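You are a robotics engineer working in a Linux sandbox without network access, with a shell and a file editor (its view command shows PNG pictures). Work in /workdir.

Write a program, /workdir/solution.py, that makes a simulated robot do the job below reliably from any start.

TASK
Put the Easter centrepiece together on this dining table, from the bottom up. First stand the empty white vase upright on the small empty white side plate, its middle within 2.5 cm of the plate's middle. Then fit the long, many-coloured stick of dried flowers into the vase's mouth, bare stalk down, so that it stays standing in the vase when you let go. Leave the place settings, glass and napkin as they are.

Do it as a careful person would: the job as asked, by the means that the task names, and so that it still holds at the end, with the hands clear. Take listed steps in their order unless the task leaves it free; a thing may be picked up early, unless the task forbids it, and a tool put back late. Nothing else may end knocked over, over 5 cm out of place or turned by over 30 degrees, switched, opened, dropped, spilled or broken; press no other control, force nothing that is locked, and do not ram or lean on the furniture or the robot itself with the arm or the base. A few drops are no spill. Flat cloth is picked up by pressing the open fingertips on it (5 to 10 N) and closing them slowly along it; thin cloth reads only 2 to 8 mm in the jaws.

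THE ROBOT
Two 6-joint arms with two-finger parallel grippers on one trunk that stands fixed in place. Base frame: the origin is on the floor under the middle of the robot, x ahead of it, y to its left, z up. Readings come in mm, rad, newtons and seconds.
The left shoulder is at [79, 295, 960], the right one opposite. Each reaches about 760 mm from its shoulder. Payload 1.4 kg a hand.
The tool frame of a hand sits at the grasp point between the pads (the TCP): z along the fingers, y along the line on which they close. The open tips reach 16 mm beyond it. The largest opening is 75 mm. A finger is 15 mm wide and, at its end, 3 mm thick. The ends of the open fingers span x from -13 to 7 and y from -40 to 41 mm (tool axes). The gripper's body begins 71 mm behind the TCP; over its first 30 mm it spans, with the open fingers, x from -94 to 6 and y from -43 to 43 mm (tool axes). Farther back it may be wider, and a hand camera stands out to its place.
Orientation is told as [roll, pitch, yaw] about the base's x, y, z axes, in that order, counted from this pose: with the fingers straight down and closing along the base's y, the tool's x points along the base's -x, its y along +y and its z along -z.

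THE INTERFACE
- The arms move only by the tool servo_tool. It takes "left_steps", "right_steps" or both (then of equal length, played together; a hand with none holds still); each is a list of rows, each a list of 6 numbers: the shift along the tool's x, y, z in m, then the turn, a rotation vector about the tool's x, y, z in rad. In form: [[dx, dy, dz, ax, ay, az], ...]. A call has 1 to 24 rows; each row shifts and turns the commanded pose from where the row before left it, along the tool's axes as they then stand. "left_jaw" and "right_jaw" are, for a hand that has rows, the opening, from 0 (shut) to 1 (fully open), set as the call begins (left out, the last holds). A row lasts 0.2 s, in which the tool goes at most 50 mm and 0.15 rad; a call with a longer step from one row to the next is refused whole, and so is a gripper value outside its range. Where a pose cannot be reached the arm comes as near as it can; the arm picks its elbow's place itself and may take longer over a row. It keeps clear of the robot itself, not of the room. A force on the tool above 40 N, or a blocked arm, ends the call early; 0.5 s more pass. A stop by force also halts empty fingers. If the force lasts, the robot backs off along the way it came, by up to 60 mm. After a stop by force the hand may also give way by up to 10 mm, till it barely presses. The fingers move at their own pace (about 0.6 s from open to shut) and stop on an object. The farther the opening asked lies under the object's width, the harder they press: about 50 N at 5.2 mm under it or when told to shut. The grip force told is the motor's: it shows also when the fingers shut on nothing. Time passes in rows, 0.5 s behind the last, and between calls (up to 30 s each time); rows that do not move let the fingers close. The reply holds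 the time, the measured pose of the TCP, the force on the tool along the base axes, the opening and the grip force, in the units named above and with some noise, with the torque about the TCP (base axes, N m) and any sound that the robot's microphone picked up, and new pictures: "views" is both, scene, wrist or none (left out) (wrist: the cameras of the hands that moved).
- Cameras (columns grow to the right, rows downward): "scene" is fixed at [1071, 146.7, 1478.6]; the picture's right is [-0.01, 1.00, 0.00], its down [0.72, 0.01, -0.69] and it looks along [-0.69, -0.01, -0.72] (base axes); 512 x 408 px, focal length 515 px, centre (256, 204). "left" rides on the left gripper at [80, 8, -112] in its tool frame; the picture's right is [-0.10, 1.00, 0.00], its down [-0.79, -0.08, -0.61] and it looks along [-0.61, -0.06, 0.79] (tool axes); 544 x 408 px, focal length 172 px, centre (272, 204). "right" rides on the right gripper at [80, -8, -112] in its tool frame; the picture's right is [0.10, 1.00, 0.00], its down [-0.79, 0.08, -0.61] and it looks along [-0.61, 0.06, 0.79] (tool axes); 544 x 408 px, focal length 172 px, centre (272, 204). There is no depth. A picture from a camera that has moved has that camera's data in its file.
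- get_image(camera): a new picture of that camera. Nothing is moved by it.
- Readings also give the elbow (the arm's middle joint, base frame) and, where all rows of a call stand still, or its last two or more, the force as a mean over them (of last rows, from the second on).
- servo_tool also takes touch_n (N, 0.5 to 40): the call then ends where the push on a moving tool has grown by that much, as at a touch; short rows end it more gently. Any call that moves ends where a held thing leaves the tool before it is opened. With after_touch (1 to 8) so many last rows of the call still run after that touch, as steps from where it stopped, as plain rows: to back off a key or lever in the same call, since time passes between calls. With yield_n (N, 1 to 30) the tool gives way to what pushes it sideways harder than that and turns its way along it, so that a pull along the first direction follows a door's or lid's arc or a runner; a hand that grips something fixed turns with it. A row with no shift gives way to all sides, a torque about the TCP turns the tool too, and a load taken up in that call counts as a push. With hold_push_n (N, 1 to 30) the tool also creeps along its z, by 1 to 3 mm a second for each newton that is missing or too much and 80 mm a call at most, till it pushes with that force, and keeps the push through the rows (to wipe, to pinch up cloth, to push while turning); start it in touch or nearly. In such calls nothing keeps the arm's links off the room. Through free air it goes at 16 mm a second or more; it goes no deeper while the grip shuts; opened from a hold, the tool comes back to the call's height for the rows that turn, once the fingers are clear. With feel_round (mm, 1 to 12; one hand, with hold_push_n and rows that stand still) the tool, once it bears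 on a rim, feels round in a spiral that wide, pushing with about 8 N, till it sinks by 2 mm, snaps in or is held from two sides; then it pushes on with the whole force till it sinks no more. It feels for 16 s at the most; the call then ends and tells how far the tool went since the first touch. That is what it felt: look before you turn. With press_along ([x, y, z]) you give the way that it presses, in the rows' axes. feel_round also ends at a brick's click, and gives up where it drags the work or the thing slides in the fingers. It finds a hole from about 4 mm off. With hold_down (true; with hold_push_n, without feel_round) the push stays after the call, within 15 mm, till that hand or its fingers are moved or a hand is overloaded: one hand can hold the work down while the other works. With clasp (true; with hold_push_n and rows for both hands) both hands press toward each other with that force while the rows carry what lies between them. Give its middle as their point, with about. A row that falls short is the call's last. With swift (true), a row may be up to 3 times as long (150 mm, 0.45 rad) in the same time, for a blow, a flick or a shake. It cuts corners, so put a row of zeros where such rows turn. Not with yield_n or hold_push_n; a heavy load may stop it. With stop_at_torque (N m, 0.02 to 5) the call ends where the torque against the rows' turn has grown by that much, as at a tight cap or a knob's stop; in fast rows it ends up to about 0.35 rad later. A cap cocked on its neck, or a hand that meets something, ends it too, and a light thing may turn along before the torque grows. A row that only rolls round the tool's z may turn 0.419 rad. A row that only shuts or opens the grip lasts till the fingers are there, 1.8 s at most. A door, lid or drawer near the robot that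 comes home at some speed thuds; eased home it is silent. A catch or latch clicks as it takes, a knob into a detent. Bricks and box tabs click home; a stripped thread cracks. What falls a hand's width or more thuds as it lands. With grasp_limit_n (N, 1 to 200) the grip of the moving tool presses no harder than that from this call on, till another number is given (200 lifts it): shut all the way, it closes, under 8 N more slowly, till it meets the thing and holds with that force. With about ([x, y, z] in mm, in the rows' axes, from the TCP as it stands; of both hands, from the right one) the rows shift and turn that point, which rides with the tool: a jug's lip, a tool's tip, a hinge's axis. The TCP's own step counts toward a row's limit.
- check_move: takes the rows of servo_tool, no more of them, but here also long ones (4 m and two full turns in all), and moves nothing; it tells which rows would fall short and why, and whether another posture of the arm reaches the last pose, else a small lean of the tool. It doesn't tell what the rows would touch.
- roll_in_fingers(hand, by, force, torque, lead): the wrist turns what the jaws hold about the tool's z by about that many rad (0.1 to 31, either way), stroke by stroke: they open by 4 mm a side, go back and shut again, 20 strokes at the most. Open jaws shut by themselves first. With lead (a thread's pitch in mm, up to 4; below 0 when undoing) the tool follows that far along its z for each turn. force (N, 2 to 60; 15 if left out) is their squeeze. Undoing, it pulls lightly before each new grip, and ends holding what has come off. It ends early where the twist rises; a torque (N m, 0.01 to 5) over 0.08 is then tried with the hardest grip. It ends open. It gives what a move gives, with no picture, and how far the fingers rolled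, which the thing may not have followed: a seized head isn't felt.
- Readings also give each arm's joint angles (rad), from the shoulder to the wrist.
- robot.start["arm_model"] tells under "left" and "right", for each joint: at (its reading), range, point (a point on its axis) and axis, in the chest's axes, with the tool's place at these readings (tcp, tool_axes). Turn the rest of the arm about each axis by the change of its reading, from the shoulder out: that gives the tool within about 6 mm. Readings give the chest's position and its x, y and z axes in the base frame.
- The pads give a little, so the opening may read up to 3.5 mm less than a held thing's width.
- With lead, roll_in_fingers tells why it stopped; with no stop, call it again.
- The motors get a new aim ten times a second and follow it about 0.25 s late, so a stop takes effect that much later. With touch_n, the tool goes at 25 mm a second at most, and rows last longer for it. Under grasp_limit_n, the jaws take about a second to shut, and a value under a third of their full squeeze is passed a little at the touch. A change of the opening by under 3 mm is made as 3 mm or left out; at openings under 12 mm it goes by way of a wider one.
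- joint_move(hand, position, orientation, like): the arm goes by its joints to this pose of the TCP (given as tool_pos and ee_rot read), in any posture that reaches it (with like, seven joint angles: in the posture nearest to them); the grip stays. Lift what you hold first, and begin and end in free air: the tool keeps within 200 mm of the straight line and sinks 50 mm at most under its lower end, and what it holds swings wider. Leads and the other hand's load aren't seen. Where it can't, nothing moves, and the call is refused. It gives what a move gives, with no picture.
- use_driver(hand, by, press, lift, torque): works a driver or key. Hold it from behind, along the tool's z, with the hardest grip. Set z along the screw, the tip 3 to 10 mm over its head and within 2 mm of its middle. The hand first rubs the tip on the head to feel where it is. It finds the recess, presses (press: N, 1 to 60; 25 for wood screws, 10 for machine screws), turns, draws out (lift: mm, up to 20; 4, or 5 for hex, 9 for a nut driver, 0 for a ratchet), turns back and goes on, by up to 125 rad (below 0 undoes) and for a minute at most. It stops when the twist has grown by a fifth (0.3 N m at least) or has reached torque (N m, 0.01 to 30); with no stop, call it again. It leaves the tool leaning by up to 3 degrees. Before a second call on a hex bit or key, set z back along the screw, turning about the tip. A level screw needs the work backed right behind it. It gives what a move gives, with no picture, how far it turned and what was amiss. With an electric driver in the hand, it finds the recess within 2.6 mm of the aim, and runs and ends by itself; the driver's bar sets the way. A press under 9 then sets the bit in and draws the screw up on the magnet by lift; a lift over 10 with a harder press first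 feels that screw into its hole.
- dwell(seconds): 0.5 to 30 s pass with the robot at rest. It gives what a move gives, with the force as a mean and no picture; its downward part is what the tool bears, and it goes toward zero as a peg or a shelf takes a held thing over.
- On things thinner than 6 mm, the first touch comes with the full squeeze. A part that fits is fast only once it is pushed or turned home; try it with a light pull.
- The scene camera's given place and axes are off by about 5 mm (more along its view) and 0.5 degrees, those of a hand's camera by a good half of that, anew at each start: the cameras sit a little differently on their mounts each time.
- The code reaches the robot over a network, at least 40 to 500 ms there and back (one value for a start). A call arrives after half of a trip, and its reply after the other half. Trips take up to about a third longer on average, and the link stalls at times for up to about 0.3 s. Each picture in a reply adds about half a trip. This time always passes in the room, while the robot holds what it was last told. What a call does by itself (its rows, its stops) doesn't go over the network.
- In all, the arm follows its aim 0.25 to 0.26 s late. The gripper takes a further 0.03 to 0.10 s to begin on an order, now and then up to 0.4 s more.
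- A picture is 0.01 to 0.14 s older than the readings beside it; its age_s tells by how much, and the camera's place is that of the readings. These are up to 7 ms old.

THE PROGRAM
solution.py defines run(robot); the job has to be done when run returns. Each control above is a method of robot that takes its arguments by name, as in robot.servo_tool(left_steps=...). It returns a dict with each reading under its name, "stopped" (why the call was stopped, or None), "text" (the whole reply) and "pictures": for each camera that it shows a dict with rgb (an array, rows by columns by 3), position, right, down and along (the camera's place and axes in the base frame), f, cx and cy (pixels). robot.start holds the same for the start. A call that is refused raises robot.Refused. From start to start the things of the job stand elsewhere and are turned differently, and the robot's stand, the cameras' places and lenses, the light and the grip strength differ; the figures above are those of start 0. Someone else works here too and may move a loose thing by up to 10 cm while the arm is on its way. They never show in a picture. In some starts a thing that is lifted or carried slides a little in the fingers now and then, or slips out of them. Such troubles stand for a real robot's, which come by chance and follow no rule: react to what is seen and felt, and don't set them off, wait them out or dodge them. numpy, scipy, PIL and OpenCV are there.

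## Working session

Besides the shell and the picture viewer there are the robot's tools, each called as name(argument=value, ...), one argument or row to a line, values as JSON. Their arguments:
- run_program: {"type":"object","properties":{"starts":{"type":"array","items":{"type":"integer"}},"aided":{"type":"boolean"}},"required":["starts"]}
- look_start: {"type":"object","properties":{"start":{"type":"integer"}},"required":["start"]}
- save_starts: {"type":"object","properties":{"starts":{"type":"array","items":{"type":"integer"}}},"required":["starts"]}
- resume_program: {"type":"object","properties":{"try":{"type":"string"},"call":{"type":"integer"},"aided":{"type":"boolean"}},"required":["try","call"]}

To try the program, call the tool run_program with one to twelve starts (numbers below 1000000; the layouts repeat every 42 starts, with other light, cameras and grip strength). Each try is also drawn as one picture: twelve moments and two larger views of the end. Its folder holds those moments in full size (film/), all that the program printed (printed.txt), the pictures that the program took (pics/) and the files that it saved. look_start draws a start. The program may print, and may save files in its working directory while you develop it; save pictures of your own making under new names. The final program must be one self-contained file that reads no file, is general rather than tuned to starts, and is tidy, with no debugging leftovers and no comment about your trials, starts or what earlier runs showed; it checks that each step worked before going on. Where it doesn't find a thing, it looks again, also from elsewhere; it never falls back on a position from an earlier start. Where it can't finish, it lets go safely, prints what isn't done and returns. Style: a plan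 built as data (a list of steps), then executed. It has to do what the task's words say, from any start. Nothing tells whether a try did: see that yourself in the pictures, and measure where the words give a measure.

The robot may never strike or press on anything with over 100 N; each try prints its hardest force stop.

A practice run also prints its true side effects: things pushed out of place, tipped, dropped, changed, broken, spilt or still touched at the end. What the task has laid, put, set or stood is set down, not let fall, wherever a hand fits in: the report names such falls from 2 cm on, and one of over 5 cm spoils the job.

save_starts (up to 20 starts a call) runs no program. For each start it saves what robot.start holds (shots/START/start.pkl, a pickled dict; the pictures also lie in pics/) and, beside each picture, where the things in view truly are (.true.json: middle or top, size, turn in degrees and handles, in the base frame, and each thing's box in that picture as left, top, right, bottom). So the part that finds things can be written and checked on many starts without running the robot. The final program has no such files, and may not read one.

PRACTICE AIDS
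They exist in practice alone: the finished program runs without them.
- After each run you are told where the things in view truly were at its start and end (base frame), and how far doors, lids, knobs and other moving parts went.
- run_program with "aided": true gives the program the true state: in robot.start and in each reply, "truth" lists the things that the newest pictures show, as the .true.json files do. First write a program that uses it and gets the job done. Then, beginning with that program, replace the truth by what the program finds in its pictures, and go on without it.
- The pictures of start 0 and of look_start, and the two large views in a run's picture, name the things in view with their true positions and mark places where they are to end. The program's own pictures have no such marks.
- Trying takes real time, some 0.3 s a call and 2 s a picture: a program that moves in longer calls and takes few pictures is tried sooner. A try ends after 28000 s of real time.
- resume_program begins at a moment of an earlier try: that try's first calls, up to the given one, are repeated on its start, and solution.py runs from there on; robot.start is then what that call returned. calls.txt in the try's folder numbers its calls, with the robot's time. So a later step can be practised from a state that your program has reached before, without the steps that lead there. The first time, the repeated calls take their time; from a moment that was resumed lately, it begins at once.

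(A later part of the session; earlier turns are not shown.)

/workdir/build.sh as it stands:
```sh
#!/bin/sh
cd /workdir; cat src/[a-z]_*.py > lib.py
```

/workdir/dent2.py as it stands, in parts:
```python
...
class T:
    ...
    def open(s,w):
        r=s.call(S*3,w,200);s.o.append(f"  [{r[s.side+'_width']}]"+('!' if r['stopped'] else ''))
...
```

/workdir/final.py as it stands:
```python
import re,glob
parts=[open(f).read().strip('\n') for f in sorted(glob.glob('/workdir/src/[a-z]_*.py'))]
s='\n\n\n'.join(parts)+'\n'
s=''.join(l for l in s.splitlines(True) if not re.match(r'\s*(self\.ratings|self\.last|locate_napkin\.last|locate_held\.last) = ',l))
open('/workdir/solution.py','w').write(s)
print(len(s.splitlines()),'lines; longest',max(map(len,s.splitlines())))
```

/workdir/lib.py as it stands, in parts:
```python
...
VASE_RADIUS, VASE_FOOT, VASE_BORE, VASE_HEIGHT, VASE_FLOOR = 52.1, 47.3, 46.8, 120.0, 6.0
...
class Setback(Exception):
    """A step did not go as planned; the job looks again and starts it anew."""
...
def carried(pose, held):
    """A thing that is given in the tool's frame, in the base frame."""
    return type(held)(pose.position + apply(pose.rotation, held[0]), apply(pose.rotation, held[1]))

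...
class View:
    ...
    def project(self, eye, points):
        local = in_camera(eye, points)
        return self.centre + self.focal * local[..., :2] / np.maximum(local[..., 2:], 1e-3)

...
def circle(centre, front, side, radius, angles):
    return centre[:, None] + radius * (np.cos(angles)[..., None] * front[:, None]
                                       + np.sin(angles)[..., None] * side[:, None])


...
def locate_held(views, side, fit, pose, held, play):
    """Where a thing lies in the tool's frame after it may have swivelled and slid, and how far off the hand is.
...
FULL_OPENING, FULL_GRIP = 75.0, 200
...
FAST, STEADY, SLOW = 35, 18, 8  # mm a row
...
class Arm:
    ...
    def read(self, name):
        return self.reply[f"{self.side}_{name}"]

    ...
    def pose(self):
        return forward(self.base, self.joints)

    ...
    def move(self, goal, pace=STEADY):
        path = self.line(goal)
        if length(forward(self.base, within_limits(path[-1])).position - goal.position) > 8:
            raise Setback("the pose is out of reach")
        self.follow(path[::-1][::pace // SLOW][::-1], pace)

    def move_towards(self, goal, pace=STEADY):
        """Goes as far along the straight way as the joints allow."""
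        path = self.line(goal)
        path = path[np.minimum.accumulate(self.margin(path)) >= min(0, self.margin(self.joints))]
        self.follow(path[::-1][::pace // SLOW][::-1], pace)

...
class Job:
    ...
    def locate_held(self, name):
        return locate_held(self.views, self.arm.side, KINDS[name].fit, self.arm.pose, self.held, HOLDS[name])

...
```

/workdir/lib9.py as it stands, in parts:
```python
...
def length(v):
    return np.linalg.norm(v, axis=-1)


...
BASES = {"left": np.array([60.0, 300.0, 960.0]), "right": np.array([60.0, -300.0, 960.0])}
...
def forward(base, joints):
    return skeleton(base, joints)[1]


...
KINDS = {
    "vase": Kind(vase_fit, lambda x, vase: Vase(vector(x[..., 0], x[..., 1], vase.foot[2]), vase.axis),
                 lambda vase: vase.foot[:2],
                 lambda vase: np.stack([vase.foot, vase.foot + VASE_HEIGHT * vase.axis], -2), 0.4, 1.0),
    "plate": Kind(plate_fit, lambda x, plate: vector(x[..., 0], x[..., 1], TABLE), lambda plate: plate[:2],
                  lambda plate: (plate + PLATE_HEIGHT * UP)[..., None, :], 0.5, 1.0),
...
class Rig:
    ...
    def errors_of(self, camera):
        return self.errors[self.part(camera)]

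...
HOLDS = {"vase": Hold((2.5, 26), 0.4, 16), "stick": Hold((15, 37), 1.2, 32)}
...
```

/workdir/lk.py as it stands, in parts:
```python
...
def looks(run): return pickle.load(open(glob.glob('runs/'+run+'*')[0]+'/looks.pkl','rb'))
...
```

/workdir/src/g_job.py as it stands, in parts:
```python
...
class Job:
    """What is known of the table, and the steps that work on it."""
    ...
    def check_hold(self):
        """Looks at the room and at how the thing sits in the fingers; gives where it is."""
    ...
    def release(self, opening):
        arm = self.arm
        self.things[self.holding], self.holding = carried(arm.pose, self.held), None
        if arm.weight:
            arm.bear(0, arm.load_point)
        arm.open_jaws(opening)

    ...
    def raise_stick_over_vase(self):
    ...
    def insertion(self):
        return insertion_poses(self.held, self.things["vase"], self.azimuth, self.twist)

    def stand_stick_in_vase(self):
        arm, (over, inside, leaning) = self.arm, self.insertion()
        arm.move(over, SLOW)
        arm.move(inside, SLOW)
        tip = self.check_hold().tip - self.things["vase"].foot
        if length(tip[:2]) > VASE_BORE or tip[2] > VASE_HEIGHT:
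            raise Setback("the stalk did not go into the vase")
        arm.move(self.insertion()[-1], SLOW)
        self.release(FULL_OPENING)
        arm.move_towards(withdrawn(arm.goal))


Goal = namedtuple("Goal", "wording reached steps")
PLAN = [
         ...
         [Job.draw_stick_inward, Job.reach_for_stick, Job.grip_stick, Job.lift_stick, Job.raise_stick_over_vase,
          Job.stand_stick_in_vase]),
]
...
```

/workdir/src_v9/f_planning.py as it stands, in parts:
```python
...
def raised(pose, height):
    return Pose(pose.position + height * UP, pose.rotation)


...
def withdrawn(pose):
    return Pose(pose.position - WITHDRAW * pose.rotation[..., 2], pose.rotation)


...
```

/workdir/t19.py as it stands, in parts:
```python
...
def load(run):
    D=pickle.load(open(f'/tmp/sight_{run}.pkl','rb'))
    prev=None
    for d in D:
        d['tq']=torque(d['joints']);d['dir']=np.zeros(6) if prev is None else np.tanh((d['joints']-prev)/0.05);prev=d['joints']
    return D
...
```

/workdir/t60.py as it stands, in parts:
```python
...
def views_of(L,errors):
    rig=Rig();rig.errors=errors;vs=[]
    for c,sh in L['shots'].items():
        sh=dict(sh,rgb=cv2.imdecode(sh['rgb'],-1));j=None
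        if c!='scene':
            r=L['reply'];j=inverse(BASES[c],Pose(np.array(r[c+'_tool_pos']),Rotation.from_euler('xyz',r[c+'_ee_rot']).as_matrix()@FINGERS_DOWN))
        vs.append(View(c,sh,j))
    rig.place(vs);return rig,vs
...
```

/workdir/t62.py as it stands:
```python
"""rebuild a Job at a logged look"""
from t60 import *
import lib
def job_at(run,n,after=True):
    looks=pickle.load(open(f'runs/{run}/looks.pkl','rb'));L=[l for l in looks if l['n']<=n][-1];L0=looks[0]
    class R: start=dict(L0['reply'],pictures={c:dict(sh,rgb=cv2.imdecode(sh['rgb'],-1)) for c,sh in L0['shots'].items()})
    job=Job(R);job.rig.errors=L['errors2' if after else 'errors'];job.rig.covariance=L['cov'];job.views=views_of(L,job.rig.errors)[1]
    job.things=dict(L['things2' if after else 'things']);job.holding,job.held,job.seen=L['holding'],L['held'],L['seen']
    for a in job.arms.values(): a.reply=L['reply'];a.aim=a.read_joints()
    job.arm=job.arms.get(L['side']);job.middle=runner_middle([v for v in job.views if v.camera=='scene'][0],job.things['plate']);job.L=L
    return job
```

```bash
cd /workdir && grep -n "def insertion_poses" -B2 -A62 src/f_planning.py; cat > t66.py <<'E'
from t62 import *
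ims=[]
for n in (16,17):
    job=job_at('118_start170',n);arm=job.arm;h,o,r=job.locate_held('stick');st=carried(arm.pose,h);row=[];print(arm.pose.position.round(),st)
    for v in job.views[:2]:
        im=cv2.imdecode(job.L['shots'][v.camera]['rgb'],-1)[...,::-1].copy();px=v.project(v.eye,(st.tip+o+np.array([0,113,179,212,242,274,306,358])[:,None]*st.along)[None])[0]
        im=cv2.resize(im,None,fx=3,fy=3,interpolation=cv2.INTER_CUBIC)
        for p in px: cv2.circle(im,tuple(np.round(3*p+1).astype(int)),3,(0,255,255),-1)
        x0=3*140 if v.camera=='scene' else 3*344
        row.append(im[:600,x0:x0+600])
    ims.append(np.hstack(row))
cv2.imwrite('/tmp/a.png',np.vstack(ims))
E
python3 t66.py
```

```text
279-
280-
281:def insertion_poses(held, vase, azimuth, twist):
282-    return [hand_pose(held, vase.foot + offset * heading(azimuth) + height * UP,
283-                      turn(2, azimuth) @ turn(1, lean) @ turn(2, twist)) for lean, offset, height in INSERTION]
284-
285-
286-def insertion_gap(room, poses):
287-    return room.pose_gap([*poses, withdrawn(poses[-1])], FULL_OPENING)
288-
289-
290-def plan_insertion(room, held, vase, joints, middle):
291-    """Merit, the way that the stick will lean and the hand's twist about it.
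292-
293-    The pose is near the given joint angles, and the stick leans towards the table's middle, where it is safe to fall.
294-    """
295-    azimuth, twist = grid(degrees(0, 345, 15), degrees(0, 345, 15))
296-    poses = insertion_poses(held, vase, azimuth, twist)
297-    gaps = insertion_gap(room, poses)
298-    awkward = 6 * length(room.arm.solve(poses[0]) - joints) - 8 * np.cos(azimuth - bearing(middle - vase.foot))
299-    merits = np.where(gaps > TIGHT, np.minimum(gaps, ROOMY) - awkward, -np.inf)
300-    return merits.max(), azimuth[merits.argmax()], twist[merits.argmax()]
301-
302-
303-def plan_stick_pick(room, stick, vase, middle):
304-    """Merit and grip for lifting the stick, best at its point of balance, and standing it in the vase."""
305-    grips, awkward = stick_grips(stick, STICK_BALANCE + np.array([-40, -17, 0, 17, 40, 67]))
306-    pose = grip_pose(grips, stick)
307-    gaps = room.pose_gap([*approach_poses(pose), hovering(pose, STICK_LIFT)], STICK_OPENING)
308-    lever = np.abs(grips.place - STICK_BALANCE)
309-    awkward = awkward + 0.4 * lever + 30 * (lever > GENTLE_LEVER)
310-    merits = np.where(gaps > 1.5 * TIGHT, np.minimum(gaps, ROOMY) - awkward, -np.inf)
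311-    best = -np.inf, None
312-    for rank, k in enumerate(np.argsort(-merits)[:min(24, np.isfinite(merits).sum())]):
313-        if rank >= 5 and np.isfinite(best[0]):
314-            break
315-        grip = pick(grips, k)
316-        lifted = room.arm.solve(hovering(grip_pose(grip, stick), STICK_LIFT))
317-        merit = merits[k] + plan_insertion(room, stick_in_hand(grip), vase, lifted, middle)[0]
318-        best = max(best, (merit, grip), key=lambda plan: plan[0])
319-    return best
320-
321-
322-def slid(stick, distance):
323-    return Stick(stick.tip - distance * stick.along, stick.along)
324-
325-
326-def plan_stick_lift(room, held, inward):
327-    """Poses that lift the stick and take it along itself towards the table's middle, as far as there is room."""
328-    pose = room.arm.goal
329-    along, poses = pose.rotation @ held.along, []
330-    for height in np.linspace(STICK_LIFT / 4, STICK_LIFT, 4):
331-        slides = np.linspace(0, np.clip(inward, -height, height), 12)[:, None]
332-        places = pose.position + height * UP - slides * along
333-        joints = room.arm.solve(Pose(places, np.broadcast_to(pose.rotation, (len(places), 3, 3))))
334-        clear = np.minimum.accumulate(room.arm_gap(joints, 2 * STICK_RADIUS, floors=(0, TABLE + 20))) > 1.5 * TIGHT
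335-        poses.append(Pose(places[clear][-1], pose.rotation) if clear.any() else hovering(pose, height))
336-    return poses
337-
338-
339-def free_run(room, views, stick, way):
340-    """How far the stick can slide towards its tip (1) or its head (-1)."""
341-    reach = np.arange(25.0, 300.0, 10.0)
342-    points = slid(stick, way * reach[:, None] - STICK_LENGTH * (way < 0)).tip
343-    free = bare_runner(views, points) & (room.gap(with_radius(points, TIGHT)[:, None], 0) > 0)
[ 505.   27. 1154.] Stick(tip=array([498.56315511, -15.22924295, 926.55984733]), along=array([0.06530009, 0.20898155, 0.97573696]))
[ 494.   48. 1086.] Stick(tip=array([484.49086602, -24.27130279, 881.88860146]), along=array([0.08788202, 0.36516113, 0.92678698]))
```

View /tmp/a.png

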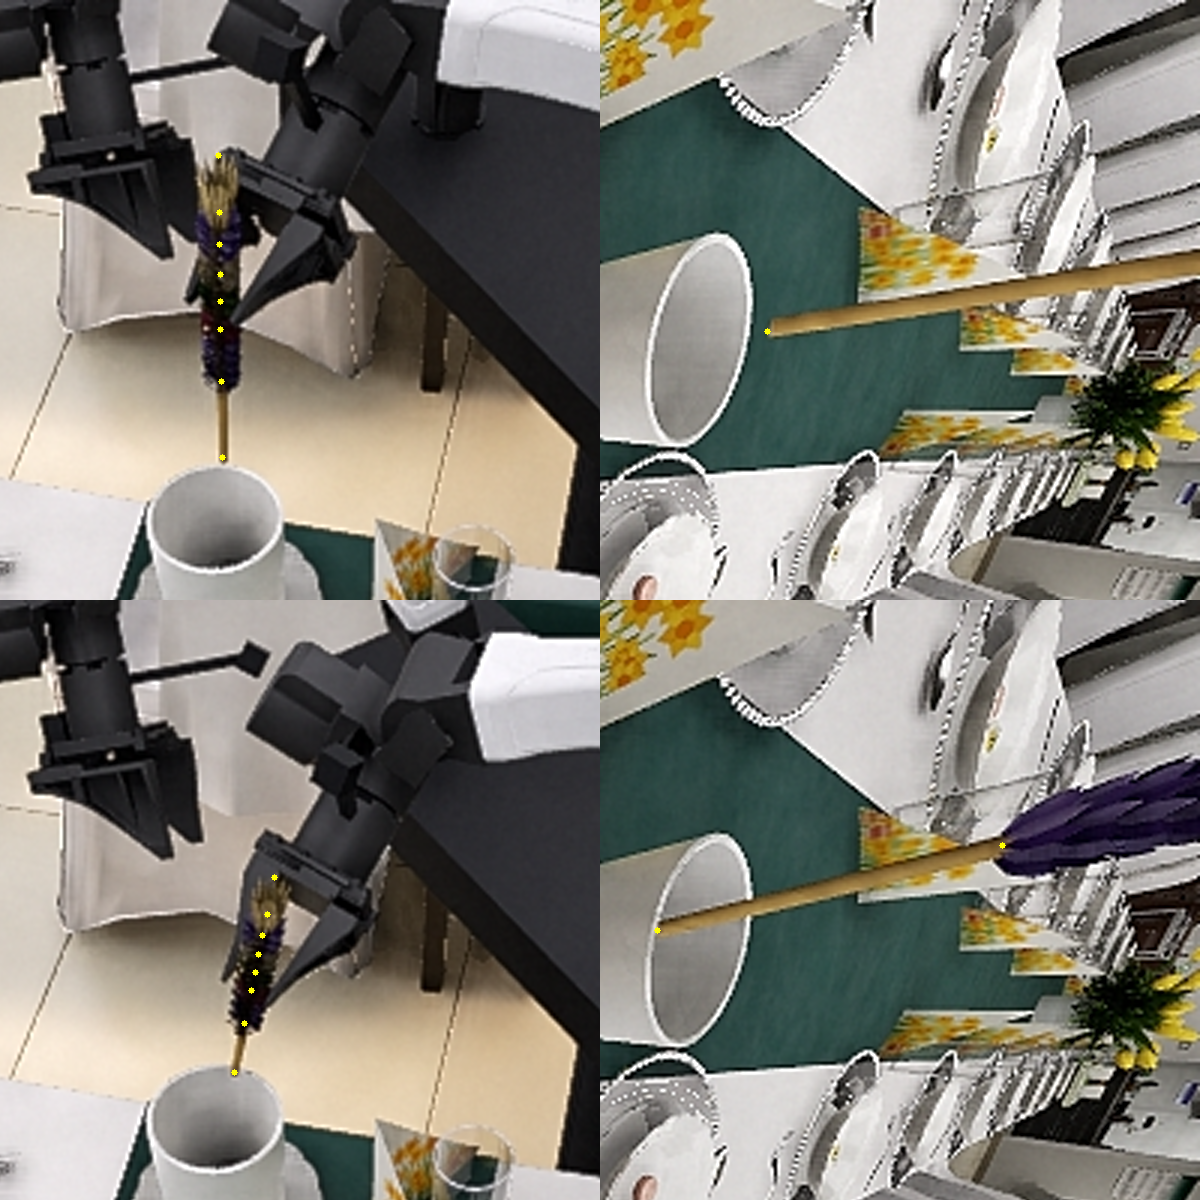

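```bash
cd /workdir && cat > t69.py <<'E'
"""old against new locate_held on logged looks"""
from t60 import *
import lib9,lib
NAMES={'vase':'vase','stick':'dried flower palm'}
for d in [d for a in sys.argv[1:] for d in sorted(glob.glob(f'runs/{a}*'))]:
    try: looks=pickle.load(open(d+'/looks.pkl','rb'))
    except Exception: continue
    for L in looks:
        n=L['holding']
        if not n or L['reply'][L['side']+'_width']<HOLDS[n].widths[0]: continue
        t=[t for t in L['reply'].get('truth') or [] if t['name']==NAMES[n] and 'centre' in t]
        if not t: continue
        rig,vs=views_of(L,L['errors2']);s=L['side'];v=next(v for v in vs if v.camera==s);e=rig.errors_of(s);P=forward(BASES[s]+e[6:9],v.joints+e[:6]);o=[]
        for m in (lib9,lib):
            h,off,r=m.locate_held(vs,s,KINDS[n].fit,P,L['held'],HOLDS[n]);c=carried(P,h);c=c[0]+(60 if n=='vase' else 179)*c[1]+off
            o.append((round(float(length(c-t[0]['centre'])),1),off.round().astype(int).tolist(),r[:,0].round(2).tolist()))
        print(d[5:],L['n'],n,o[0][0],o[1][0],*o[0][1:],*o[1][1:],flush=True)
E
(python3 t69.py 117 119 112 108 > /tmp/o1.txt &  python3 t69.py 104 103 098 095 086 > /tmp/o2.txt; wait); cat /tmp/o1.txt /tmp/o2.txt > /tmp/o.txt; awk '{n[$3]++;a[$3]+=$4;b[$3]+=$5} END{for(k in n)print k,n[k],a[k]/n[k],b[k]/n[k]}' /tmp/o.txt; awk '$4-$5>2.5||$5-$4>2.5||$5>11' /tmp/o.txt
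```

```text
vase 163 4.23006 4.22454
stick 182 25.2016 25.2093
117_start160 118 stick 11.2 11.2 [-10, 0, -1] [0.55, 0.21, 0.37] [-10, 0, -1] [0.55, 0.21, 0.37]
112_start133 107 stick 337.8 337.8 [1, -3, 0] [0.06, 0.05, 0.01] [1, -3, 0] [0.06, 0.05, 0.01]
112_start135 114 stick 376.6 376.6 [0, 0, -1] [0.0, 0.06, 0.0] [0, 0, -1] [0.0, 0.06, 0.0]
112_start142 120 stick 307.9 307.9 [1, 0, -1] [0.03, 0.03, 0.01] [1, 0, -1] [0.03, 0.03, 0.01]
112_start144 112 stick 354.3 354.3 [-3, 1, 1] [0.04, 0.02, 0.06] [-3, 1, 1] [0.04, 0.02, 0.06]
112_start148 107 stick 343.2 343.2 [-1, -1, 1] [0.05, 0.01, 0.0] [-1, -1, 1] [0.05, 0.01, 0.0]
108_start131 116 stick 173.7 173.7 [0, 3, 1] [0.02, 0.01, 0.16] [0, 3, 1] [0.02, 0.01, 0.16]
108_start133 103 stick 173.7 173.7 [0, -2, -1] [0.06, 0.04, 0.04] [0, -2, -1] [0.06, 0.04, 0.04]
108_start135 115 stick 11.3 11.3 [1, -2, 2] [0.56, 0.24, 0.43] [1, -2, 2] [0.56, 0.24, 0.43]
108_start135 125 stick 174.7 174.7 [1, -1, -1] [0.0, 0.08, 0.0] [1, -1, -1] [0.0, 0.08, 0.0]
108_start142 101 stick 182.9 182.9 [0, 0, -1] [0.11, 0.0, 0.0] [0, 0, -1] [0.11, 0.0, 0.0]
108_start144 120 stick 169.0 169.0 [-10, 2, 0] [0.05, 0.02, 0.1] [-10, 2, 0] [0.05, 0.02, 0.1]
108_start148 108 stick 179.0 179.0 [-2, 2, 2] [0.04, 0.04, 0.0] [-2, 2, 2] [0.04, 0.04, 0.0]
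104_start128 97 stick 80.6 80.6 [1, 0, 1] [0.09, 0.08, 0.28] [1, 0, 1] [0.09, 0.08, 0.28]
104_start240 191 stick 11.2 11.2 [-8, 2, 2] [0.34, 0.09, 0.36] [-8, 2, 2] [0.34, 0.09, 0.36]
098_start123 108 stick 11.2 11.2 [1, -4, 0] [0.5, 0.23, 0.48] [1, -4, 0] [0.5, 0.23, 0.48]
098_start128 67 stick 398.2 398.2 [1, 0, 0] [0.05, 0.01, -0.0] [1, 0, 0] [0.05, 0.01, -0.0]
098_start128 100 stick 13.1 13.1 [9, -1, 0] [0.22, 0.15, 0.37] [9, -1, 0] [0.22, 0.15, 0.37]
098_start128 104 stick 402.6 402.6 [1, 0, 0] [0.06, 0.01, -0.0] [1, 0, 0] [0.06, 0.01, -0.0]
098_start128 129 stick 88.9 88.9 [4, -1, 6] [0.02, 0.07, 0.48] [4, -1, 6] [0.02, 0.07, 0.48]
098_start128 156 stick 13.2 13.2 [-1, 3, 4] [0.25, 0.21, 0.52] [-1, 3, 4] [0.25, 0.21, 0.52]
```

```bash
cd /workdir && grep -n "^INSERTION" -B2 -A2 src/f_planning.py && python3 - <<'E'
p='src/g_job.py';s=open(p).read()
old=s[s.index("    def stand_stick_in_vase(self):"):s.index("Goal = namedtuple")]
new='''    def lower_stalk_into_vase(self):
        arm = self.arm
        for _ in range(3):
            over, inside, _ = self.insertion()
            arm.move(over, SLOW)
            arm.move(inside, SLOW)
            tip = self.check_hold().tip - self.things["vase"].foot
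            if length(tip[:2]) < VASE_BORE and tip[2] < VASE_HEIGHT - 18:
                return
            arm.move_towards(raised(arm.goal, (over.position - inside.position)[2]), SLOW)
            self.raise_stick_over_vase()
        raise Setback("the stalk did not go into the vase")

    def lean_stick_on_rim(self):
        arm = self.arm
        arm.move(self.insertion()[-1], SLOW)
        self.release(FULL_OPENING)
        arm.move_towards(withdrawn(arm.goal))


'''
s=s.replace(old,new).replace("Job.stand_stick_in_vase]","Job.lower_stalk_into_vase, Job.lean_stick_on_rim]");open(p,'w').write(s)
E
sh build.sh; cat > t70.py <<'E'
"""tip place at the look inside the vase"""
from t60 import *
o=[]
for d in [d for a in sys.argv[1:] for d in sorted(glob.glob(f'runs/{a}*'))]:
    looks=[L for L in pickle.load(open(d+'/looks.pkl','rb')) if L['holding']=='stick']
    if not looks: continue
    L=looks[-1];n='stick'
    rig,vs=views_of(L,L['errors2']);s=L['side'];v=next(v for v in vs if v.camera==s);e=rig.errors_of(s);P=forward(BASES[s]+e[6:9],v.joints+e[:6])
    h,off,r=locate_held(vs,s,KINDS[n].fit,P,L['held'],HOLDS[n]);t=carried(P,h).tip+off-L['things2']['vase'].foot
    o.append((round(length(t[:2])),round(t[2])))
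print(o)
E
python3 t70.py 117 119 104 103 108 112; sed -n '/^def clear_path/,/^def plan_post/p' src/f_planning.py
```

```text
24-GENTLE_LEVER = 30  # how far from the stick's point of balance a gentle grip will do
25-# The stick's way into the vase: its lean, its tip's offset towards the lean, its tip's height over the foot.
26:INSERTION = ((np.radians(12), -5, 160), (np.radians(18), -18, 70), (np.radians(27), -33, VASE_FLOOR + 2))
27-
28-
[(22, 70), (18, 67), (25, 72), (25, 74), (22, 68), (17, 66), (22, 66), (23, 67), (21, 69), (17, 66), (29, 68), (21, 77), (19, 72), (22, 67), (22, 68), (21, 69), (22, 71), (19, 67), (22, 68), (20, 75), (20, 68), (16, 68), (22, 67), (19, 66), (19, 68), (21, 72), (20, 160), (47, 166), (13, 154), (142, 239), (30, 154), (29, 167), (405, 223), (44, 169), (12, 162), (18, 69), (19, 73), (19, 67)]
def clear_path(start, goal, spread, gaps):
    """The straight way between two sets of numbers, bent as little as keeps it clear."""
    t, spread = np.linspace(0, 1, 81)[:, None], np.tile(spread, 2)

    def paths(x):
        once, twice = np.split(x[:, None], 2, axis=-1)
        return start + t * (goal - start) + np.sin(np.pi * t) * once + np.sin(2 * np.pi * t) * twice

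    def score(x, _):
        return -(np.maximum(ROOMY - gaps(paths(x)), 0) ** 2).mean(1) - 3 * ((x / spread) ** 2).sum(1)

    best = -np.inf, None
    for scale, samples, enough in ((1, 96, 2 * TIGHT), (2.5, 400, 1.5 * TIGHT)):
        path = paths(maximise(score, 0 * spread, scale * spread, rounds=9, samples=samples)[0][None])
        gap = gaps(path)[0]
        best = max(best, (gap.min(), path[0, 4::4]), key=lambda found: found[0])
        if best[0] > min(enough, gap[0] - 3, gap[-1] - 3):
            return best[1]
    raise Setback("no clear way")


def plan_route(room, goal, opening, held=None):
    path = clear_path(room.arm.joints, goal, np.array([0.15, 0.2, 0.25, 0.25, 0.25, 0.25]),
                      lambda joints: room.arm_gap(joints, opening, held))
    return path[::-1][::int(np.clip(1.4 / np.abs(path - path[-1]).max(), 1, 20))][::-1]


def plan_post(room, targets, scene, shunned):
```

```bash
cd /workdir && sh build.sh && python3 final.py && cp solution.py good_v10.py && rm -rf src_v10 && cp -r src src_v10 && python3 -c "import solution"
```

```text
1726 lines; longest 126
```

run_program(
  starts=[168,170,177,178,179,180,181,182,183,184,185,186],
)

```text
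start 168: the program ran to its end; ended at 259 s after 118 calls; force stops 0; side effects: none; picture: runs/126_start168/film.png
truly, at the start (base frame, mm): vase middle [671.0, 272.0, 820.0], turned 140.0 degrees; side plate middle [453.0, -28.0, 768.0], turned 135.0 degrees; dried flower palm middle [394.0, 47.0, 775.0], turned -135.0 degrees; folded daffodil napkin middle [338.0, 80.0, 837.0], turned -133.0 degrees; tall glass middle [317.0, 111.0, 828.0], turned 135.0 degrees; boiled egg half middle [360.0, 344.0, 777.0], turned 39.0 degrees; soup plate middle [346.0, 357.0, 784.0], turned 126.0 degrees; glass charger plate middle [346.0, 361.0, 770.0], turned -154.0 degrees; sausage slice middle [351.0, 388.0, 773.0], turned 135.0 degrees; soup spoon middle [171.0, 258.0, 766.0], turned -42.0 degrees; fork middle [455.0, 534.0, 766.0], turned -48.0 degrees
truly, at the end (base frame, mm): vase middle [449.0, -29.0, 824.0], turned 110.0 degrees; side plate middle [452.0, -28.0, 768.0], turned 135.0 degrees; dried flower palm middle [481.0, 15.0, 928.0], turned 46.0 degrees; vase top [449.0, -29.0, 770.0], turned 110.0 degrees; boiled egg half middle [360.0, 344.0, 777.0], turned 39.0 degrees; soup plate middle [346.0, 357.0, 784.0], turned 126.0 degrees; glass charger plate middle [346.0, 361.0, 770.0], turned -154.0 degrees; sausage slice middle [351.0, 388.0, 773.0], turned 135.0 degrees; tall glass middle [317.0, 111.0, 828.0], turned 135.0 degrees; folded daffodil napkin middle [338.0, 80.0, 837.0], turned -133.0 degrees; fork middle [455.0, 534.0, 766.0], turned -48.0 degrees; soup spoon middle [171.0, 258.0, 766.0], turned -42.0 degrees; fork middle [647.0, -226.0, 766.0], turned 137.0 degrees; tall glass middle [753.0, 540.0, 828.0], turned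 135.0 degrees; folded daffodil napkin middle [782.0, 520.0, 837.0], turned -140.0 degrees

start 170: the program ran to its end; ended at 256 s after 124 calls; force stops 0; side effects: none; picture: runs/126_start170/film.png
truly, at the start (base frame, mm): vase middle [691.0, 288.0, 820.0], turned 146.0 degrees; side plate middle [488.0, 7.0, 768.0], turned 135.0 degrees; dried flower palm middle [429.0, 82.0, 775.0], turned -135.0 degrees; vase top [691.0, 288.0, 766.0], turned 146.0 degrees; tall glass middle [352.0, 146.0, 828.0], turned 135.0 degrees; folded daffodil napkin middle [374.0, 115.0, 837.0], turned -133.0 degrees; soup spoon middle [206.0, 294.0, 766.0], turned -42.0 degrees; boiled egg half middle [395.0, 380.0, 777.0], turned 39.0 degrees; soup plate middle [382.0, 393.0, 784.0], turned 126.0 degrees; glass charger plate middle [382.0, 396.0, 770.0], turned -154.0 degrees; sausage slice middle [386.0, 424.0, 773.0], turned 135.0 degrees
truly, at the end (base frame, mm): vase middle [489.0, 3.0, 824.0], turned 121.0 degrees; side plate middle [488.0, 7.0, 768.0], turned 135.0 degrees; dried flower palm middle [508.0, 53.0, 926.0], turned 72.0 degrees; vase top [489.0, 3.0, 770.0], turned 121.0 degrees; boiled egg half middle [395.0, 380.0, 777.0], turned 39.0 degrees; soup plate middle [382.0, 393.0, 784.0], turned 126.0 degrees; glass charger plate middle [382.0, 396.0, 770.0], turned -154.0 degrees; sausage slice middle [386.0, 424.0, 773.0], turned 135.0 degrees; tall glass middle [352.0, 146.0, 828.0], turned 135.0 degrees; soup spoon middle [206.0, 294.0, 766.0], turned -42.0 degrees; folded daffodil napkin middle [374.0, 115.0, 837.0], turned -133.0 degrees; fork middle [490.0, 569.0, 766.0], turned -48.0 degrees; fork middle [682.0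, -191.0, 766.0], turned 137.0 degrees

start 177: the program ran to its end; ended at 254 s after 129 calls; force stops 0; side effects: none; picture: runs/126_start177/film.png
truly, at the start (base frame, mm): vase middle [724.0, 187.0, 820.0], turned 48.0 degrees; side plate middle [559.0, -64.0, 768.0], turned 135.0 degrees; dried flower palm middle [500.0, 12.0, 775.0], turned -135.0 degrees; tall glass middle [423.0, 76.0, 828.0], turned 135.0 degrees; soup spoon middle [277.0, 223.0, 766.0], turned -42.0 degrees; folded daffodil napkin middle [444.0, 45.0, 837.0], turned -133.0 degrees; soup plate middle [452.0, 322.0, 784.0], turned 126.0 degrees; boiled egg half middle [466.0, 309.0, 777.0], turned 39.0 degrees; glass charger plate middle [453.0, 325.0, 770.0], turned -154.0 degrees; sausage slice middle [457.0, 353.0, 773.0], turned 135.0 degrees; fork middle [561.0, 498.0, 766.0], turned -48.0 degrees
truly, at the end (base frame, mm): vase middle [560.0, -67.0, 824.0], turned 35.0 degrees; side plate middle [559.0, -64.0, 768.0], turned 135.0 degrees; dried flower palm middle [601.0, -33.0, 926.0], turned 38.0 degrees; vase top [560.0, -67.0, 770.0], turned 35.0 degrees; boiled egg half middle [466.0, 309.0, 777.0], turned 39.0 degrees; soup plate middle [452.0, 322.0, 784.0], turned 126.0 degrees; glass charger plate middle [453.0, 325.0, 770.0], turned -154.0 degrees; sausage slice middle [457.0, 353.0, 773.0], turned 135.0 degrees; tall glass middle [423.0, 76.0, 828.0], turned 135.0 degrees; folded daffodil napkin middle [444.0, 45.0, 837.0], turned -133.0 degrees; fork middle [561.0, 498.0, 766.0], turned -48.0 degrees; soup spoon middle [277.0, 223.0, 766.0], turned -42.0 degrees; fork middle [753.0, -262.0, 766.0], turned 137.0 degrees; tall glass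 middle [859.0, 504.0, 828.0], turned 135.0 degrees; folded daffodil napkin middle [888.0, 485.0, 837.0], turned -140.0 degrees

start 178: the program ran to its end; ended at 291 s after 126 calls; force stops 0; side effects: none; picture: runs/126_start178/film.png
truly, at the start (base frame, mm): vase middle [699.0, 237.0, 820.0], turned -161.0 degrees; side plate middle [523.0, -28.0, 768.0], turned 135.0 degrees; dried flower palm middle [464.0, 47.0, 775.0], turned -135.0 degrees; tall glass middle [387.0, 111.0, 828.0], turned 135.0 degrees; soup spoon middle [242.0, 258.0, 766.0], turned -42.0 degrees; folded daffodil napkin middle [409.0, 80.0, 837.0], turned -133.0 degrees; boiled egg half middle [430.0, 344.0, 777.0], turned 39.0 degrees; soup plate middle [417.0, 357.0, 784.0], turned 126.0 degrees; glass charger plate middle [417.0, 361.0, 770.0], turned -154.0 degrees; sausage slice middle [422.0, 388.0, 773.0], turned 135.0 degrees; fork middle [525.0, 534.0, 766.0], turned -48.0 degrees
truly, at the end (base frame, mm): vase middle [526.0, -31.0, 824.0], turned 171.0 degrees; side plate middle [523.0, -28.0, 768.0], turned 135.0 degrees; dried flower palm middle [566.0, 6.0, 926.0], turned 40.0 degrees; boiled egg half middle [430.0, 344.0, 777.0], turned 39.0 degrees; soup plate middle [417.0, 357.0, 784.0], turned 126.0 degrees; glass charger plate middle [417.0, 361.0, 770.0], turned -154.0 degrees; sausage slice middle [422.0, 388.0, 773.0], turned 135.0 degrees; soup spoon middle [242.0, 258.0, 766.0], turned -42.0 degrees; tall glass middle [387.0, 111.0, 828.0], turned 135.0 degrees; folded daffodil napkin middle [409.0, 80.0, 837.0], turned -133.0 degrees; fork middle [525.0, 534.0, 766.0], turned -48.0 degrees; fork middle [718.0, -226.0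, 766.0], turned 137.0 degrees

start 179: the program ran to its end; ended at 450 s after 292 calls; force stops 0; side effects: none; picture: runs/126_start179/film.png
truly, at the start (base frame, mm): vase middle [731.0, 199.0, 820.0], turned 112.0 degrees; side plate middle [559.0, -64.0, 768.0], turned 135.0 degrees; dried flower palm middle [500.0, 12.0, 775.0], turned -135.0 degrees; soup spoon middle [277.0, 223.0, 766.0], turned -42.0 degrees; tall glass middle [423.0, 76.0, 828.0], turned 135.0 degrees; folded daffodil napkin middle [444.0, 45.0, 837.0], turned -133.0 degrees; soup plate middle [452.0, 322.0, 784.0], turned 126.0 degrees; boiled egg half middle [466.0, 309.0, 777.0], turned 39.0 degrees; glass charger plate middle [453.0, 325.0, 770.0], turned -154.0 degrees; sausage slice middle [457.0, 353.0, 773.0], turned 135.0 degrees; fork middle [561.0, 498.0, 766.0], turned -48.0 degrees
truly, at the end (base frame, mm): vase middle [561.0, -66.0, 824.0], turned 108.0 degrees; side plate middle [559.0, -64.0, 768.0], turned 135.0 degrees; dried flower palm middle [598.0, -28.0, 928.0], turned 43.0 degrees; vase top [561.0, -66.0, 770.0], turned 108.0 degrees; boiled egg half middle [466.0, 309.0, 777.0], turned 39.0 degrees; soup plate middle [452.0, 322.0, 784.0], turned 126.0 degrees; glass charger plate middle [453.0, 325.0, 770.0], turned -154.0 degrees; sausage slice middle [457.0, 353.0, 773.0], turned 135.0 degrees; tall glass middle [423.0, 76.0, 828.0], turned 135.0 degrees; folded daffodil napkin middle [444.0, 45.0, 837.0], turned -133.0 degrees; fork middle [561.0, 498.0, 766.0], turned -48.0 degrees; soup spoon middle [277.0, 223.0, 766.0], turned -42.0 degrees; fork middle [753.0, -262.0, 766.0], turned 137.0 degrees; tall glass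 middle [859.0, 504.0, 828.0], turned 135.0 degrees; folded daffodil napkin middle [888.0, 485.0, 837.0], turned -140.0 degrees
Setback: the fingers have too little hold on the stick
Setback: the fingers have too little hold on the stick

start 180: the program ran to its end; ended at 294 s after 137 calls; force stops 0; side effects: easter palm broken; picture: runs/126_start180/film.png
truly, at the start (base frame, mm): vase middle [687.0, 223.0, 820.0], turned -157.0 degrees; side plate middle [488.0, -64.0, 768.0], turned 135.0 degrees; dried flower palm middle [429.0, 12.0, 775.0], turned -135.0 degrees; tall glass middle [352.0, 76.0, 828.0], turned 135.0 degrees; boiled egg half middle [395.0, 309.0, 777.0], turned 39.0 degrees; soup plate middle [382.0, 322.0, 784.0], turned 126.0 degrees; folded daffodil napkin middle [374.0, 45.0, 837.0], turned -133.0 degrees; soup spoon middle [206.0, 223.0, 766.0], turned -42.0 degrees; glass charger plate middle [382.0, 325.0, 770.0], turned -154.0 degrees; sausage slice middle [386.0, 353.0, 773.0], turned 135.0 degrees; fork middle [490.0, 498.0, 766.0], turned -48.0 degrees; fork middle [682.0, -262.0, 766.0], turned 137.0 degrees
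truly, at the end (base frame, mm): vase middle [491.0, -65.0, 824.0], turned -165.0 degrees; side plate middle [488.0, -64.0, 768.0], turned 135.0 degrees; dried flower palm middle [525.0, -28.0, 930.0], turned 45.0 degrees; vase top [491.0, -65.0, 770.0], turned -165.0 degrees; boiled egg half middle [395.0, 309.0, 777.0], turned 39.0 degrees; soup plate middle [382.0, 322.0, 784.0], turned 126.0 degrees; glass charger plate middle [382.0, 325.0, 770.0], turned -154.0 degrees; sausage slice middle [386.0, 353.0, 773.0], turned 135.0 degrees; tall glass middle [352.0, 76.0, 828.0], turned 135.0 degrees; folded daffodil napkin middle [374.0, 45.0, 837.0], turned -133.0 degrees; fork middle [490.0, 498.0, 766.0], turned -48.0 degrees; soup spoon middle [206.0, 223.0, 766.0], turned -42.0 degrees; fork middle [682.0, -262.0, 766.0], turned 137.0 degrees; tall glass middle [789.0, 504.0, 828.0], turned 135.0 degrees; folded daffodil napkin middle [817.0, 485.0, 837.0], turned -140.0 degrees

start 181: the program ran to its end; ended at 300 s after 133 calls; force stops 0; side effects: none; picture: runs/126_start181/film.png
truly, at the start (base frame, mm): vase middle [668.0, 177.0, 820.0], turned 42.0 degrees; side plate middle [488.0, -64.0, 768.0], turned 135.0 degrees; dried flower palm middle [429.0, 12.0, 775.0], turned -135.0 degrees; tall glass middle [352.0, 76.0, 828.0], turned 135.0 degrees; boiled egg half middle [395.0, 309.0, 777.0], turned 39.0 degrees; soup plate middle [382.0, 322.0, 784.0], turned 126.0 degrees; soup spoon middle [206.0, 223.0, 766.0], turned -42.0 degrees; glass charger plate middle [382.0, 325.0, 770.0], turned -154.0 degrees; sausage slice middle [386.0, 353.0, 773.0], turned 135.0 degrees; folded daffodil napkin middle [374.0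, 45.0, 837.0], turned -133.0 degrees; fork middle [490.0, 498.0, 766.0], turned -48.0 degrees
truly, at the end (base frame, mm): vase middle [492.0, -64.0, 824.0], turned -48.0 degrees; side plate middle [488.0, -64.0, 768.0], turned 135.0 degrees; dried flower palm middle [529.0, -26.0, 927.0], turned 43.0 degrees; vase top [492.0, -64.0, 770.0], turned -48.0 degrees; boiled egg half middle [395.0, 309.0, 777.0], turned 39.0 degrees; soup plate middle [382.0, 322.0, 784.0], turned 126.0 degrees; glass charger plate middle [382.0, 325.0, 770.0], turned -154.0 degrees; sausage slice middle [386.0, 353.0, 773.0], turned 135.0 degrees; tall glass middle [352.0, 76.0, 828.0], turned 135.0 degrees; folded daffodil napkin middle [374.0, 45.0, 837.0], turned -133.0 degrees; soup spoon middle [206.0, 223.0, 766.0], turned -42.0 degrees; fork middle [490.0, 498.0, 766.0], turned -48.0 degrees; fork middle [682.0, -262.0, 766.0], turned 137.0 degrees; tall glass middle [789.0, 504.0, 828.0], turned 135.0 degrees

start 182: the program ran to its end; ended at 250 s after 122 calls; force stops 0; side effects: none; picture: runs/126_start182/film.png
truly, at the start (base frame, mm): vase middle [680.0, 192.0, 820.0], turned -39.0 degrees; side plate middle [488.0, -64.0, 768.0], turned 135.0 degrees; dried flower palm middle [429.0, 12.0, 775.0], turned -135.0 degrees; folded daffodil napkin middle [374.0, 45.0, 837.0], turned -133.0 degrees; tall glass middle [352.0, 76.0, 828.0], turned 135.0 degrees; sausage slice middle [386.0, 353.0, 773.0], turned 135.0 degrees; soup plate middle [382.0, 322.0, 784.0], turned 126.0 degrees; glass charger plate middle [382.0, 325.0, 770.0], turned -154.0 degrees; boiled egg half middle [395.0, 309.0, 777.0], turned 39.0 degrees; soup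 spoon middle [206.0, 223.0, 766.0], turned -42.0 degrees; fork middle [490.0, 498.0, 766.0], turned -48.0 degrees
truly, at the end (base frame, mm): vase middle [488.0, -67.0, 824.0], turned -65.0 degrees; side plate middle [488.0, -64.0, 768.0], turned 135.0 degrees; dried flower palm middle [521.0, -25.0, 928.0], turned 46.0 degrees; vase top [488.0, -67.0, 770.0], turned -65.0 degrees; boiled egg half middle [395.0, 309.0, 777.0], turned 39.0 degrees; soup plate middle [382.0, 322.0, 784.0], turned 126.0 degrees; glass charger plate middle [382.0, 325.0, 770.0], turned -154.0 degrees; sausage slice middle [386.0, 353.0, 773.0], turned 135.0 degrees; tall glass middle [352.0, 76.0, 828.0], turned 135.0 degrees; folded daffodil napkin middle [374.0, 45.0, 837.0], turned -133.0 degrees; soup spoon middle [206.0, 223.0, 766.0], turned -42.0 degrees; fork middle [490.0, 498.0, 766.0], turned -48.0 degrees; fork middle [682.0, -262.0, 766.0], turned 137.0 degrees; tall glass middle [789.0, 504.0, 828.0], turned 135.0 degrees

start 183: the program ran to its end; ended at 300 s after 121 calls; force stops 0; side effects: none; picture: runs/126_start183/film.png
truly, at the start (base frame, mm): vase middle [647.0, 196.0, 820.0], turned 40.0 degrees; side plate middle [488.0, -64.0, 768.0], turned 135.0 degrees; dried flower palm middle [429.0, 12.0, 775.0], turned -135.0 degrees; tall glass middle [352.0, 76.0, 828.0], turned 135.0 degrees; folded daffodil napkin middle [374.0, 45.0, 837.0], turned -133.0 degrees; soup spoon middle [206.0, 223.0, 766.0], turned -42.0 degrees; boiled egg half middle [395.0, 309.0, 777.0], turned 39.0 degrees; soup plate middle [382.0, 322.0, 784.0], turned 126.0 degrees; glass charger plate middle [382.0, 325.0, 770.0], turned -154.0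 degrees; sausage slice middle [386.0, 353.0, 773.0], turned 135.0 degrees
truly, at the end (base frame, mm): vase middle [490.0, -67.0, 824.0], turned 17.0 degrees; side plate middle [488.0, -64.0, 768.0], turned 135.0 degrees; dried flower palm middle [517.0, -20.0, 927.0], turned 56.0 degrees; vase top [490.0, -67.0, 770.0], turned 17.0 degrees; boiled egg half middle [395.0, 309.0, 777.0], turned 39.0 degrees; soup plate middle [382.0, 322.0, 784.0], turned 126.0 degrees; glass charger plate middle [382.0, 325.0, 770.0], turned -154.0 degrees; sausage slice middle [386.0, 353.0, 773.0], turned 135.0 degrees; tall glass middle [352.0, 76.0, 828.0], turned 135.0 degrees; folded daffodil napkin middle [374.0, 45.0, 837.0], turned -133.0 degrees; fork middle [490.0, 498.0, 766.0], turned -48.0 degrees; fork middle [682.0, -262.0, 766.0], turned 137.0 degrees; tall glass middle [789.0, 504.0, 828.0], turned 135.0 degrees

start 184: the program ran to its end; ended at 270 s after 125 calls; force stops 0; side effects: none; picture: runs/126_start184/film.png
truly, at the start (base frame, mm): vase middle [695.0, 237.0, 820.0], turned 151.0 degrees; side plate middle [488.0, -64.0, 768.0], turned 135.0 degrees; dried flower palm middle [429.0, 12.0, 775.0], turned -135.0 degrees; folded daffodil napkin middle [374.0, 45.0, 837.0], turned -133.0 degrees; tall glass middle [352.0, 76.0, 828.0], turned 135.0 degrees; sausage slice middle [386.0, 353.0, 773.0], turned 135.0 degrees; soup plate middle [382.0, 322.0, 784.0], turned 126.0 degrees; glass charger plate middle [382.0, 325.0, 770.0], turned -154.0 degrees; boiled egg half middle [395.0, 309.0, 777.0], turned 39.0 degrees; soup spoon middle [206.0, 223.0, 766.0], turned -42.0 degrees; fork middle [490.0, 498.0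, 766.0], turned -48.0 degrees
truly, at the end (base frame, mm): vase middle [491.0, -66.0, 824.0], turned 153.0 degrees; side plate middle [488.0, -64.0, 768.0], turned 135.0 degrees; dried flower palm middle [520.0, -20.0, 927.0], turned 55.0 degrees; vase top [491.0, -66.0, 770.0], turned 153.0 degrees; boiled egg half middle [395.0, 309.0, 777.0], turned 39.0 degrees; soup plate middle [382.0, 322.0, 784.0], turned 126.0 degrees; glass charger plate middle [382.0, 325.0, 770.0], turned -154.0 degrees; sausage slice middle [386.0, 353.0, 773.0], turned 135.0 degrees; tall glass middle [352.0, 76.0, 828.0], turned 135.0 degrees; folded daffodil napkin middle [374.0, 45.0, 837.0], turned -133.0 degrees; fork middle [490.0, 498.0, 766.0], turned -48.0 degrees; soup spoon middle [206.0, 223.0, 766.0], turned -42.0 degrees; fork middle [682.0, -262.0, 766.0], turned 137.0 degrees; tall glass middle [789.0, 504.0, 828.0], turned 135.0 degrees; folded daffodil napkin middle [817.0, 485.0, 837.0], turned -140.0 degrees

start 185: the program ran to its end; ended at 286 s after 122 calls; force stops 0; side effects: none; picture: runs/126_start185/film.png
truly, at the start (base frame, mm): vase middle [633.0, 170.0, 820.0], turned 55.0 degrees; side plate middle [488.0, -64.0, 768.0], turned 135.0 degrees; dried flower palm middle [429.0, 12.0, 775.0], turned -135.0 degrees; folded daffodil napkin middle [374.0, 45.0, 837.0], turned -133.0 degrees; tall glass middle [352.0, 76.0, 828.0], turned 135.0 degrees; soup spoon middle [206.0, 223.0, 766.0], turned -42.0 degrees; boiled egg half middle [395.0, 309.0, 777.0], turned 39.0 degrees; soup plate middle [382.0, 322.0, 784.0], turned 126.0 degrees; glass charger plate middle [382.0, 325.0, 770.0], turned -154.0 degrees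; sausage slice middle [386.0, 353.0, 773.0], turned 135.0 degrees; fork middle [490.0, 498.0, 766.0], turned -48.0 degrees
truly, at the end (base frame, mm): vase middle [488.0, -66.0, 824.0], turned 36.0 degrees; side plate middle [488.0, -64.0, 768.0], turned 135.0 degrees; dried flower palm middle [528.0, -30.0, 927.0], turned 41.0 degrees; vase top [488.0, -66.0, 770.0], turned 36.0 degrees; boiled egg half middle [395.0, 309.0, 777.0], turned 39.0 degrees; soup plate middle [382.0, 322.0, 784.0], turned 126.0 degrees; glass charger plate middle [382.0, 325.0, 770.0], turned -154.0 degrees; sausage slice middle [386.0, 353.0, 773.0], turned 135.0 degrees; tall glass middle [352.0, 76.0, 828.0], turned 135.0 degrees; folded daffodil napkin middle [374.0, 45.0, 837.0], turned -133.0 degrees; fork middle [490.0, 498.0, 766.0], turned -48.0 degrees; fork middle [682.0, -262.0, 766.0], turned 137.0 degrees; soup spoon middle [206.0, 223.0, 766.0], turned -42.0 degrees; tall glass middle [789.0, 504.0, 828.0], turned 135.0 degrees; folded daffodil napkin middle [817.0, 485.0, 837.0], turned -140.0 degrees

start 186: the program ran to its end; ended at 267 s after 123 calls; force stops 0; side effects: none; picture: runs/126_start186/film.png
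truly, at the start (base frame, mm): vase middle [626.0, 211.0, 820.0], turned -49.0 degrees; side plate middle [453.0, -28.0, 768.0], turned 135.0 degrees; dried flower palm middle [394.0, 47.0, 775.0], turned -135.0 degrees; tall glass middle [317.0, 111.0, 828.0], turned 135.0 degrees; folded daffodil napkin middle [338.0, 80.0, 837.0], turned -133.0 degrees; boiled egg half middle [360.0, 344.0, 777.0], turned 39.0 degrees; soup plate middle [346.0, 357.0, 784.0], turned 126.0 degrees; soup spoon middle [171.0, 258.0, 766.0], turned -42.0 degrees; glass charger plate middle [346.0, 361.0, 770.0], turned -154.0 degrees; sausage slice middle [351.0, 388.0, 773.0], turned 135.0 degrees; fork middle [455.0, 534.0, 766.0], turned -48.0 degrees; fork middle [647.0, -226.0, 766.0], turned 137.0 degrees
truly, at the end (base frame, mm): vase middle [452.0, -32.0, 824.0], turned -69.0 degrees; side plate middle [453.0, -28.0, 768.0], turned 135.0 degrees; dried flower palm middle [485.0, 11.0, 928.0], turned 49.0 degrees; vase top [452.0, -32.0, 770.0], turned -69.0 degrees; boiled egg half middle [360.0, 344.0, 777.0], turned 39.0 degrees; soup plate middle [346.0, 357.0, 784.0], turned 126.0 degrees; glass charger plate middle [346.0, 361.0, 770.0], turned -154.0 degrees; sausage slice middle [351.0, 388.0, 773.0], turned 135.0 degrees; tall glass middle [317.0, 111.0, 828.0], turned 135.0 degrees; folded daffodil napkin middle [338.0, 80.0, 837.0], turned -133.0 degrees; fork middle [455.0, 534.0, 766.0], turned -48.0 degrees; soup spoon middle [171.0, 258.0, 766.0], turned -42.0 degrees; fork middle [647.0, -226.0, 766.0], turned 137.0 degrees; tall glass middle [753.0, 540.0, 828.0], turned 135.0 degrees; folded daffodil napkin middle [782.0, 520.0, 837.0], turned -140.0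 degrees
```

```bash
cd /workdir && awk '{printf "%s:%.1f ", $1, $2-p; p=$2}' runs/126_start180/calls.txt; echo; ls runs/126_start180/pics/*_scene.png | cut -d/ -f4 | cut -c1-3 | tr '\n' ' '; echo; cat gl.py
```

```text
1:1.2 2:8.8 3:5.8 4:1.0 5:10.8 6:1.0 7:5.1 8:0.9 9:4.2 10:1.8 11:2.4 12:0.9 13:2.0 14:1.0 15:1.0 16:1.3 17:2.3 18:1.0 19:1.8 20:2.4 21:0.9 22:8.6 23:2.8 24:1.0 25:1.0 26:4.3 27:1.6 28:1.5 29:2.0 30:1.0 31:1.0 32:1.7 33:1.6 34:0.9 35:9.1 36:1.2 37:11.3 38:1.0 39:4.8 40:1.0 41:4.4 42:1.8 43:1.2 44:5.6 45:2.3 46:1.4 47:1.6 48:1.6 49:1.0 50:9.5 51:1.2 52:9.7 53:0.9 54:4.9 55:1.0 56:4.4 57:2.0 58:2.0 59:1.7 60:1.0 61:1.2 62:1.5 63:0.9 64:1.2 65:1.1 66:1.4 67:1.0 68:1.0 69:1.5 70:1.4 71:1.0 72:1.0 73:1.0 74:1.2 75:1.5 76:1.5 77:1.4 78:1.5 79:1.5 80:0.9 81:1.0 82:1.1 83:1.0 84:1.2 85:1.4 86:1.5 87:1.0 88:1.0 89:1.0 90:1.0 91:1.4 92:1.5 93:1.0 94:1.0 95:1.0 96:1.4 97:0.9 98:1.0 99:1.0 100:1.2 101:0.9 102:1.0 103:1.0 104:1.2 105:1.0 106:0.9 107:1.0 108:1.4 109:1.0 110:1.0 111:1.0 112:1.0 113:3.0 114:1.0 115:1.0 116:6.9 117:5.6 118:1.8 119:0.9 120:3.0 121:1.0 122:1.0 123:1.6 124:3.7 125:0.9 126:3.1 127:0.9 128:1.0 129:4.2 130:1.8 131:0.9 132:1.0 133:2.2 134:1.0 135:8.9 136:2.6 137:0.9 
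000 001 006 009 012 029 034 045 048 051 053 065 068 071 073 136 144 150 160 163 
import pickle,sys,glob,re
for run in [d for a in sys.argv[1:] for d in sorted(glob.glob(f'runs/{a}*'))]:
    L=pickle.load(open(f'{run}/log.pkl','rb'))
    for m in re.finditer(r'#(\d+) t=\d+ grip_stick \S+ (\w+)',open(f'{run}/dev.txt').read()):
        n0,s=int(m[1]),m[2];o=[]
        for n,k,r in L[n0-2:]:
            if n>n0 and s+'_jaw' in k: break
            w=r[s+'_width'];o.append((f"{w}/" if not o or w!=w0 else '')+f"{r[s+'_finger_force']}"+('!' if r['stopped'] else '')+('L' if 'views' in k else ''));w0=w
        print(run[5:],n0,*o)
```

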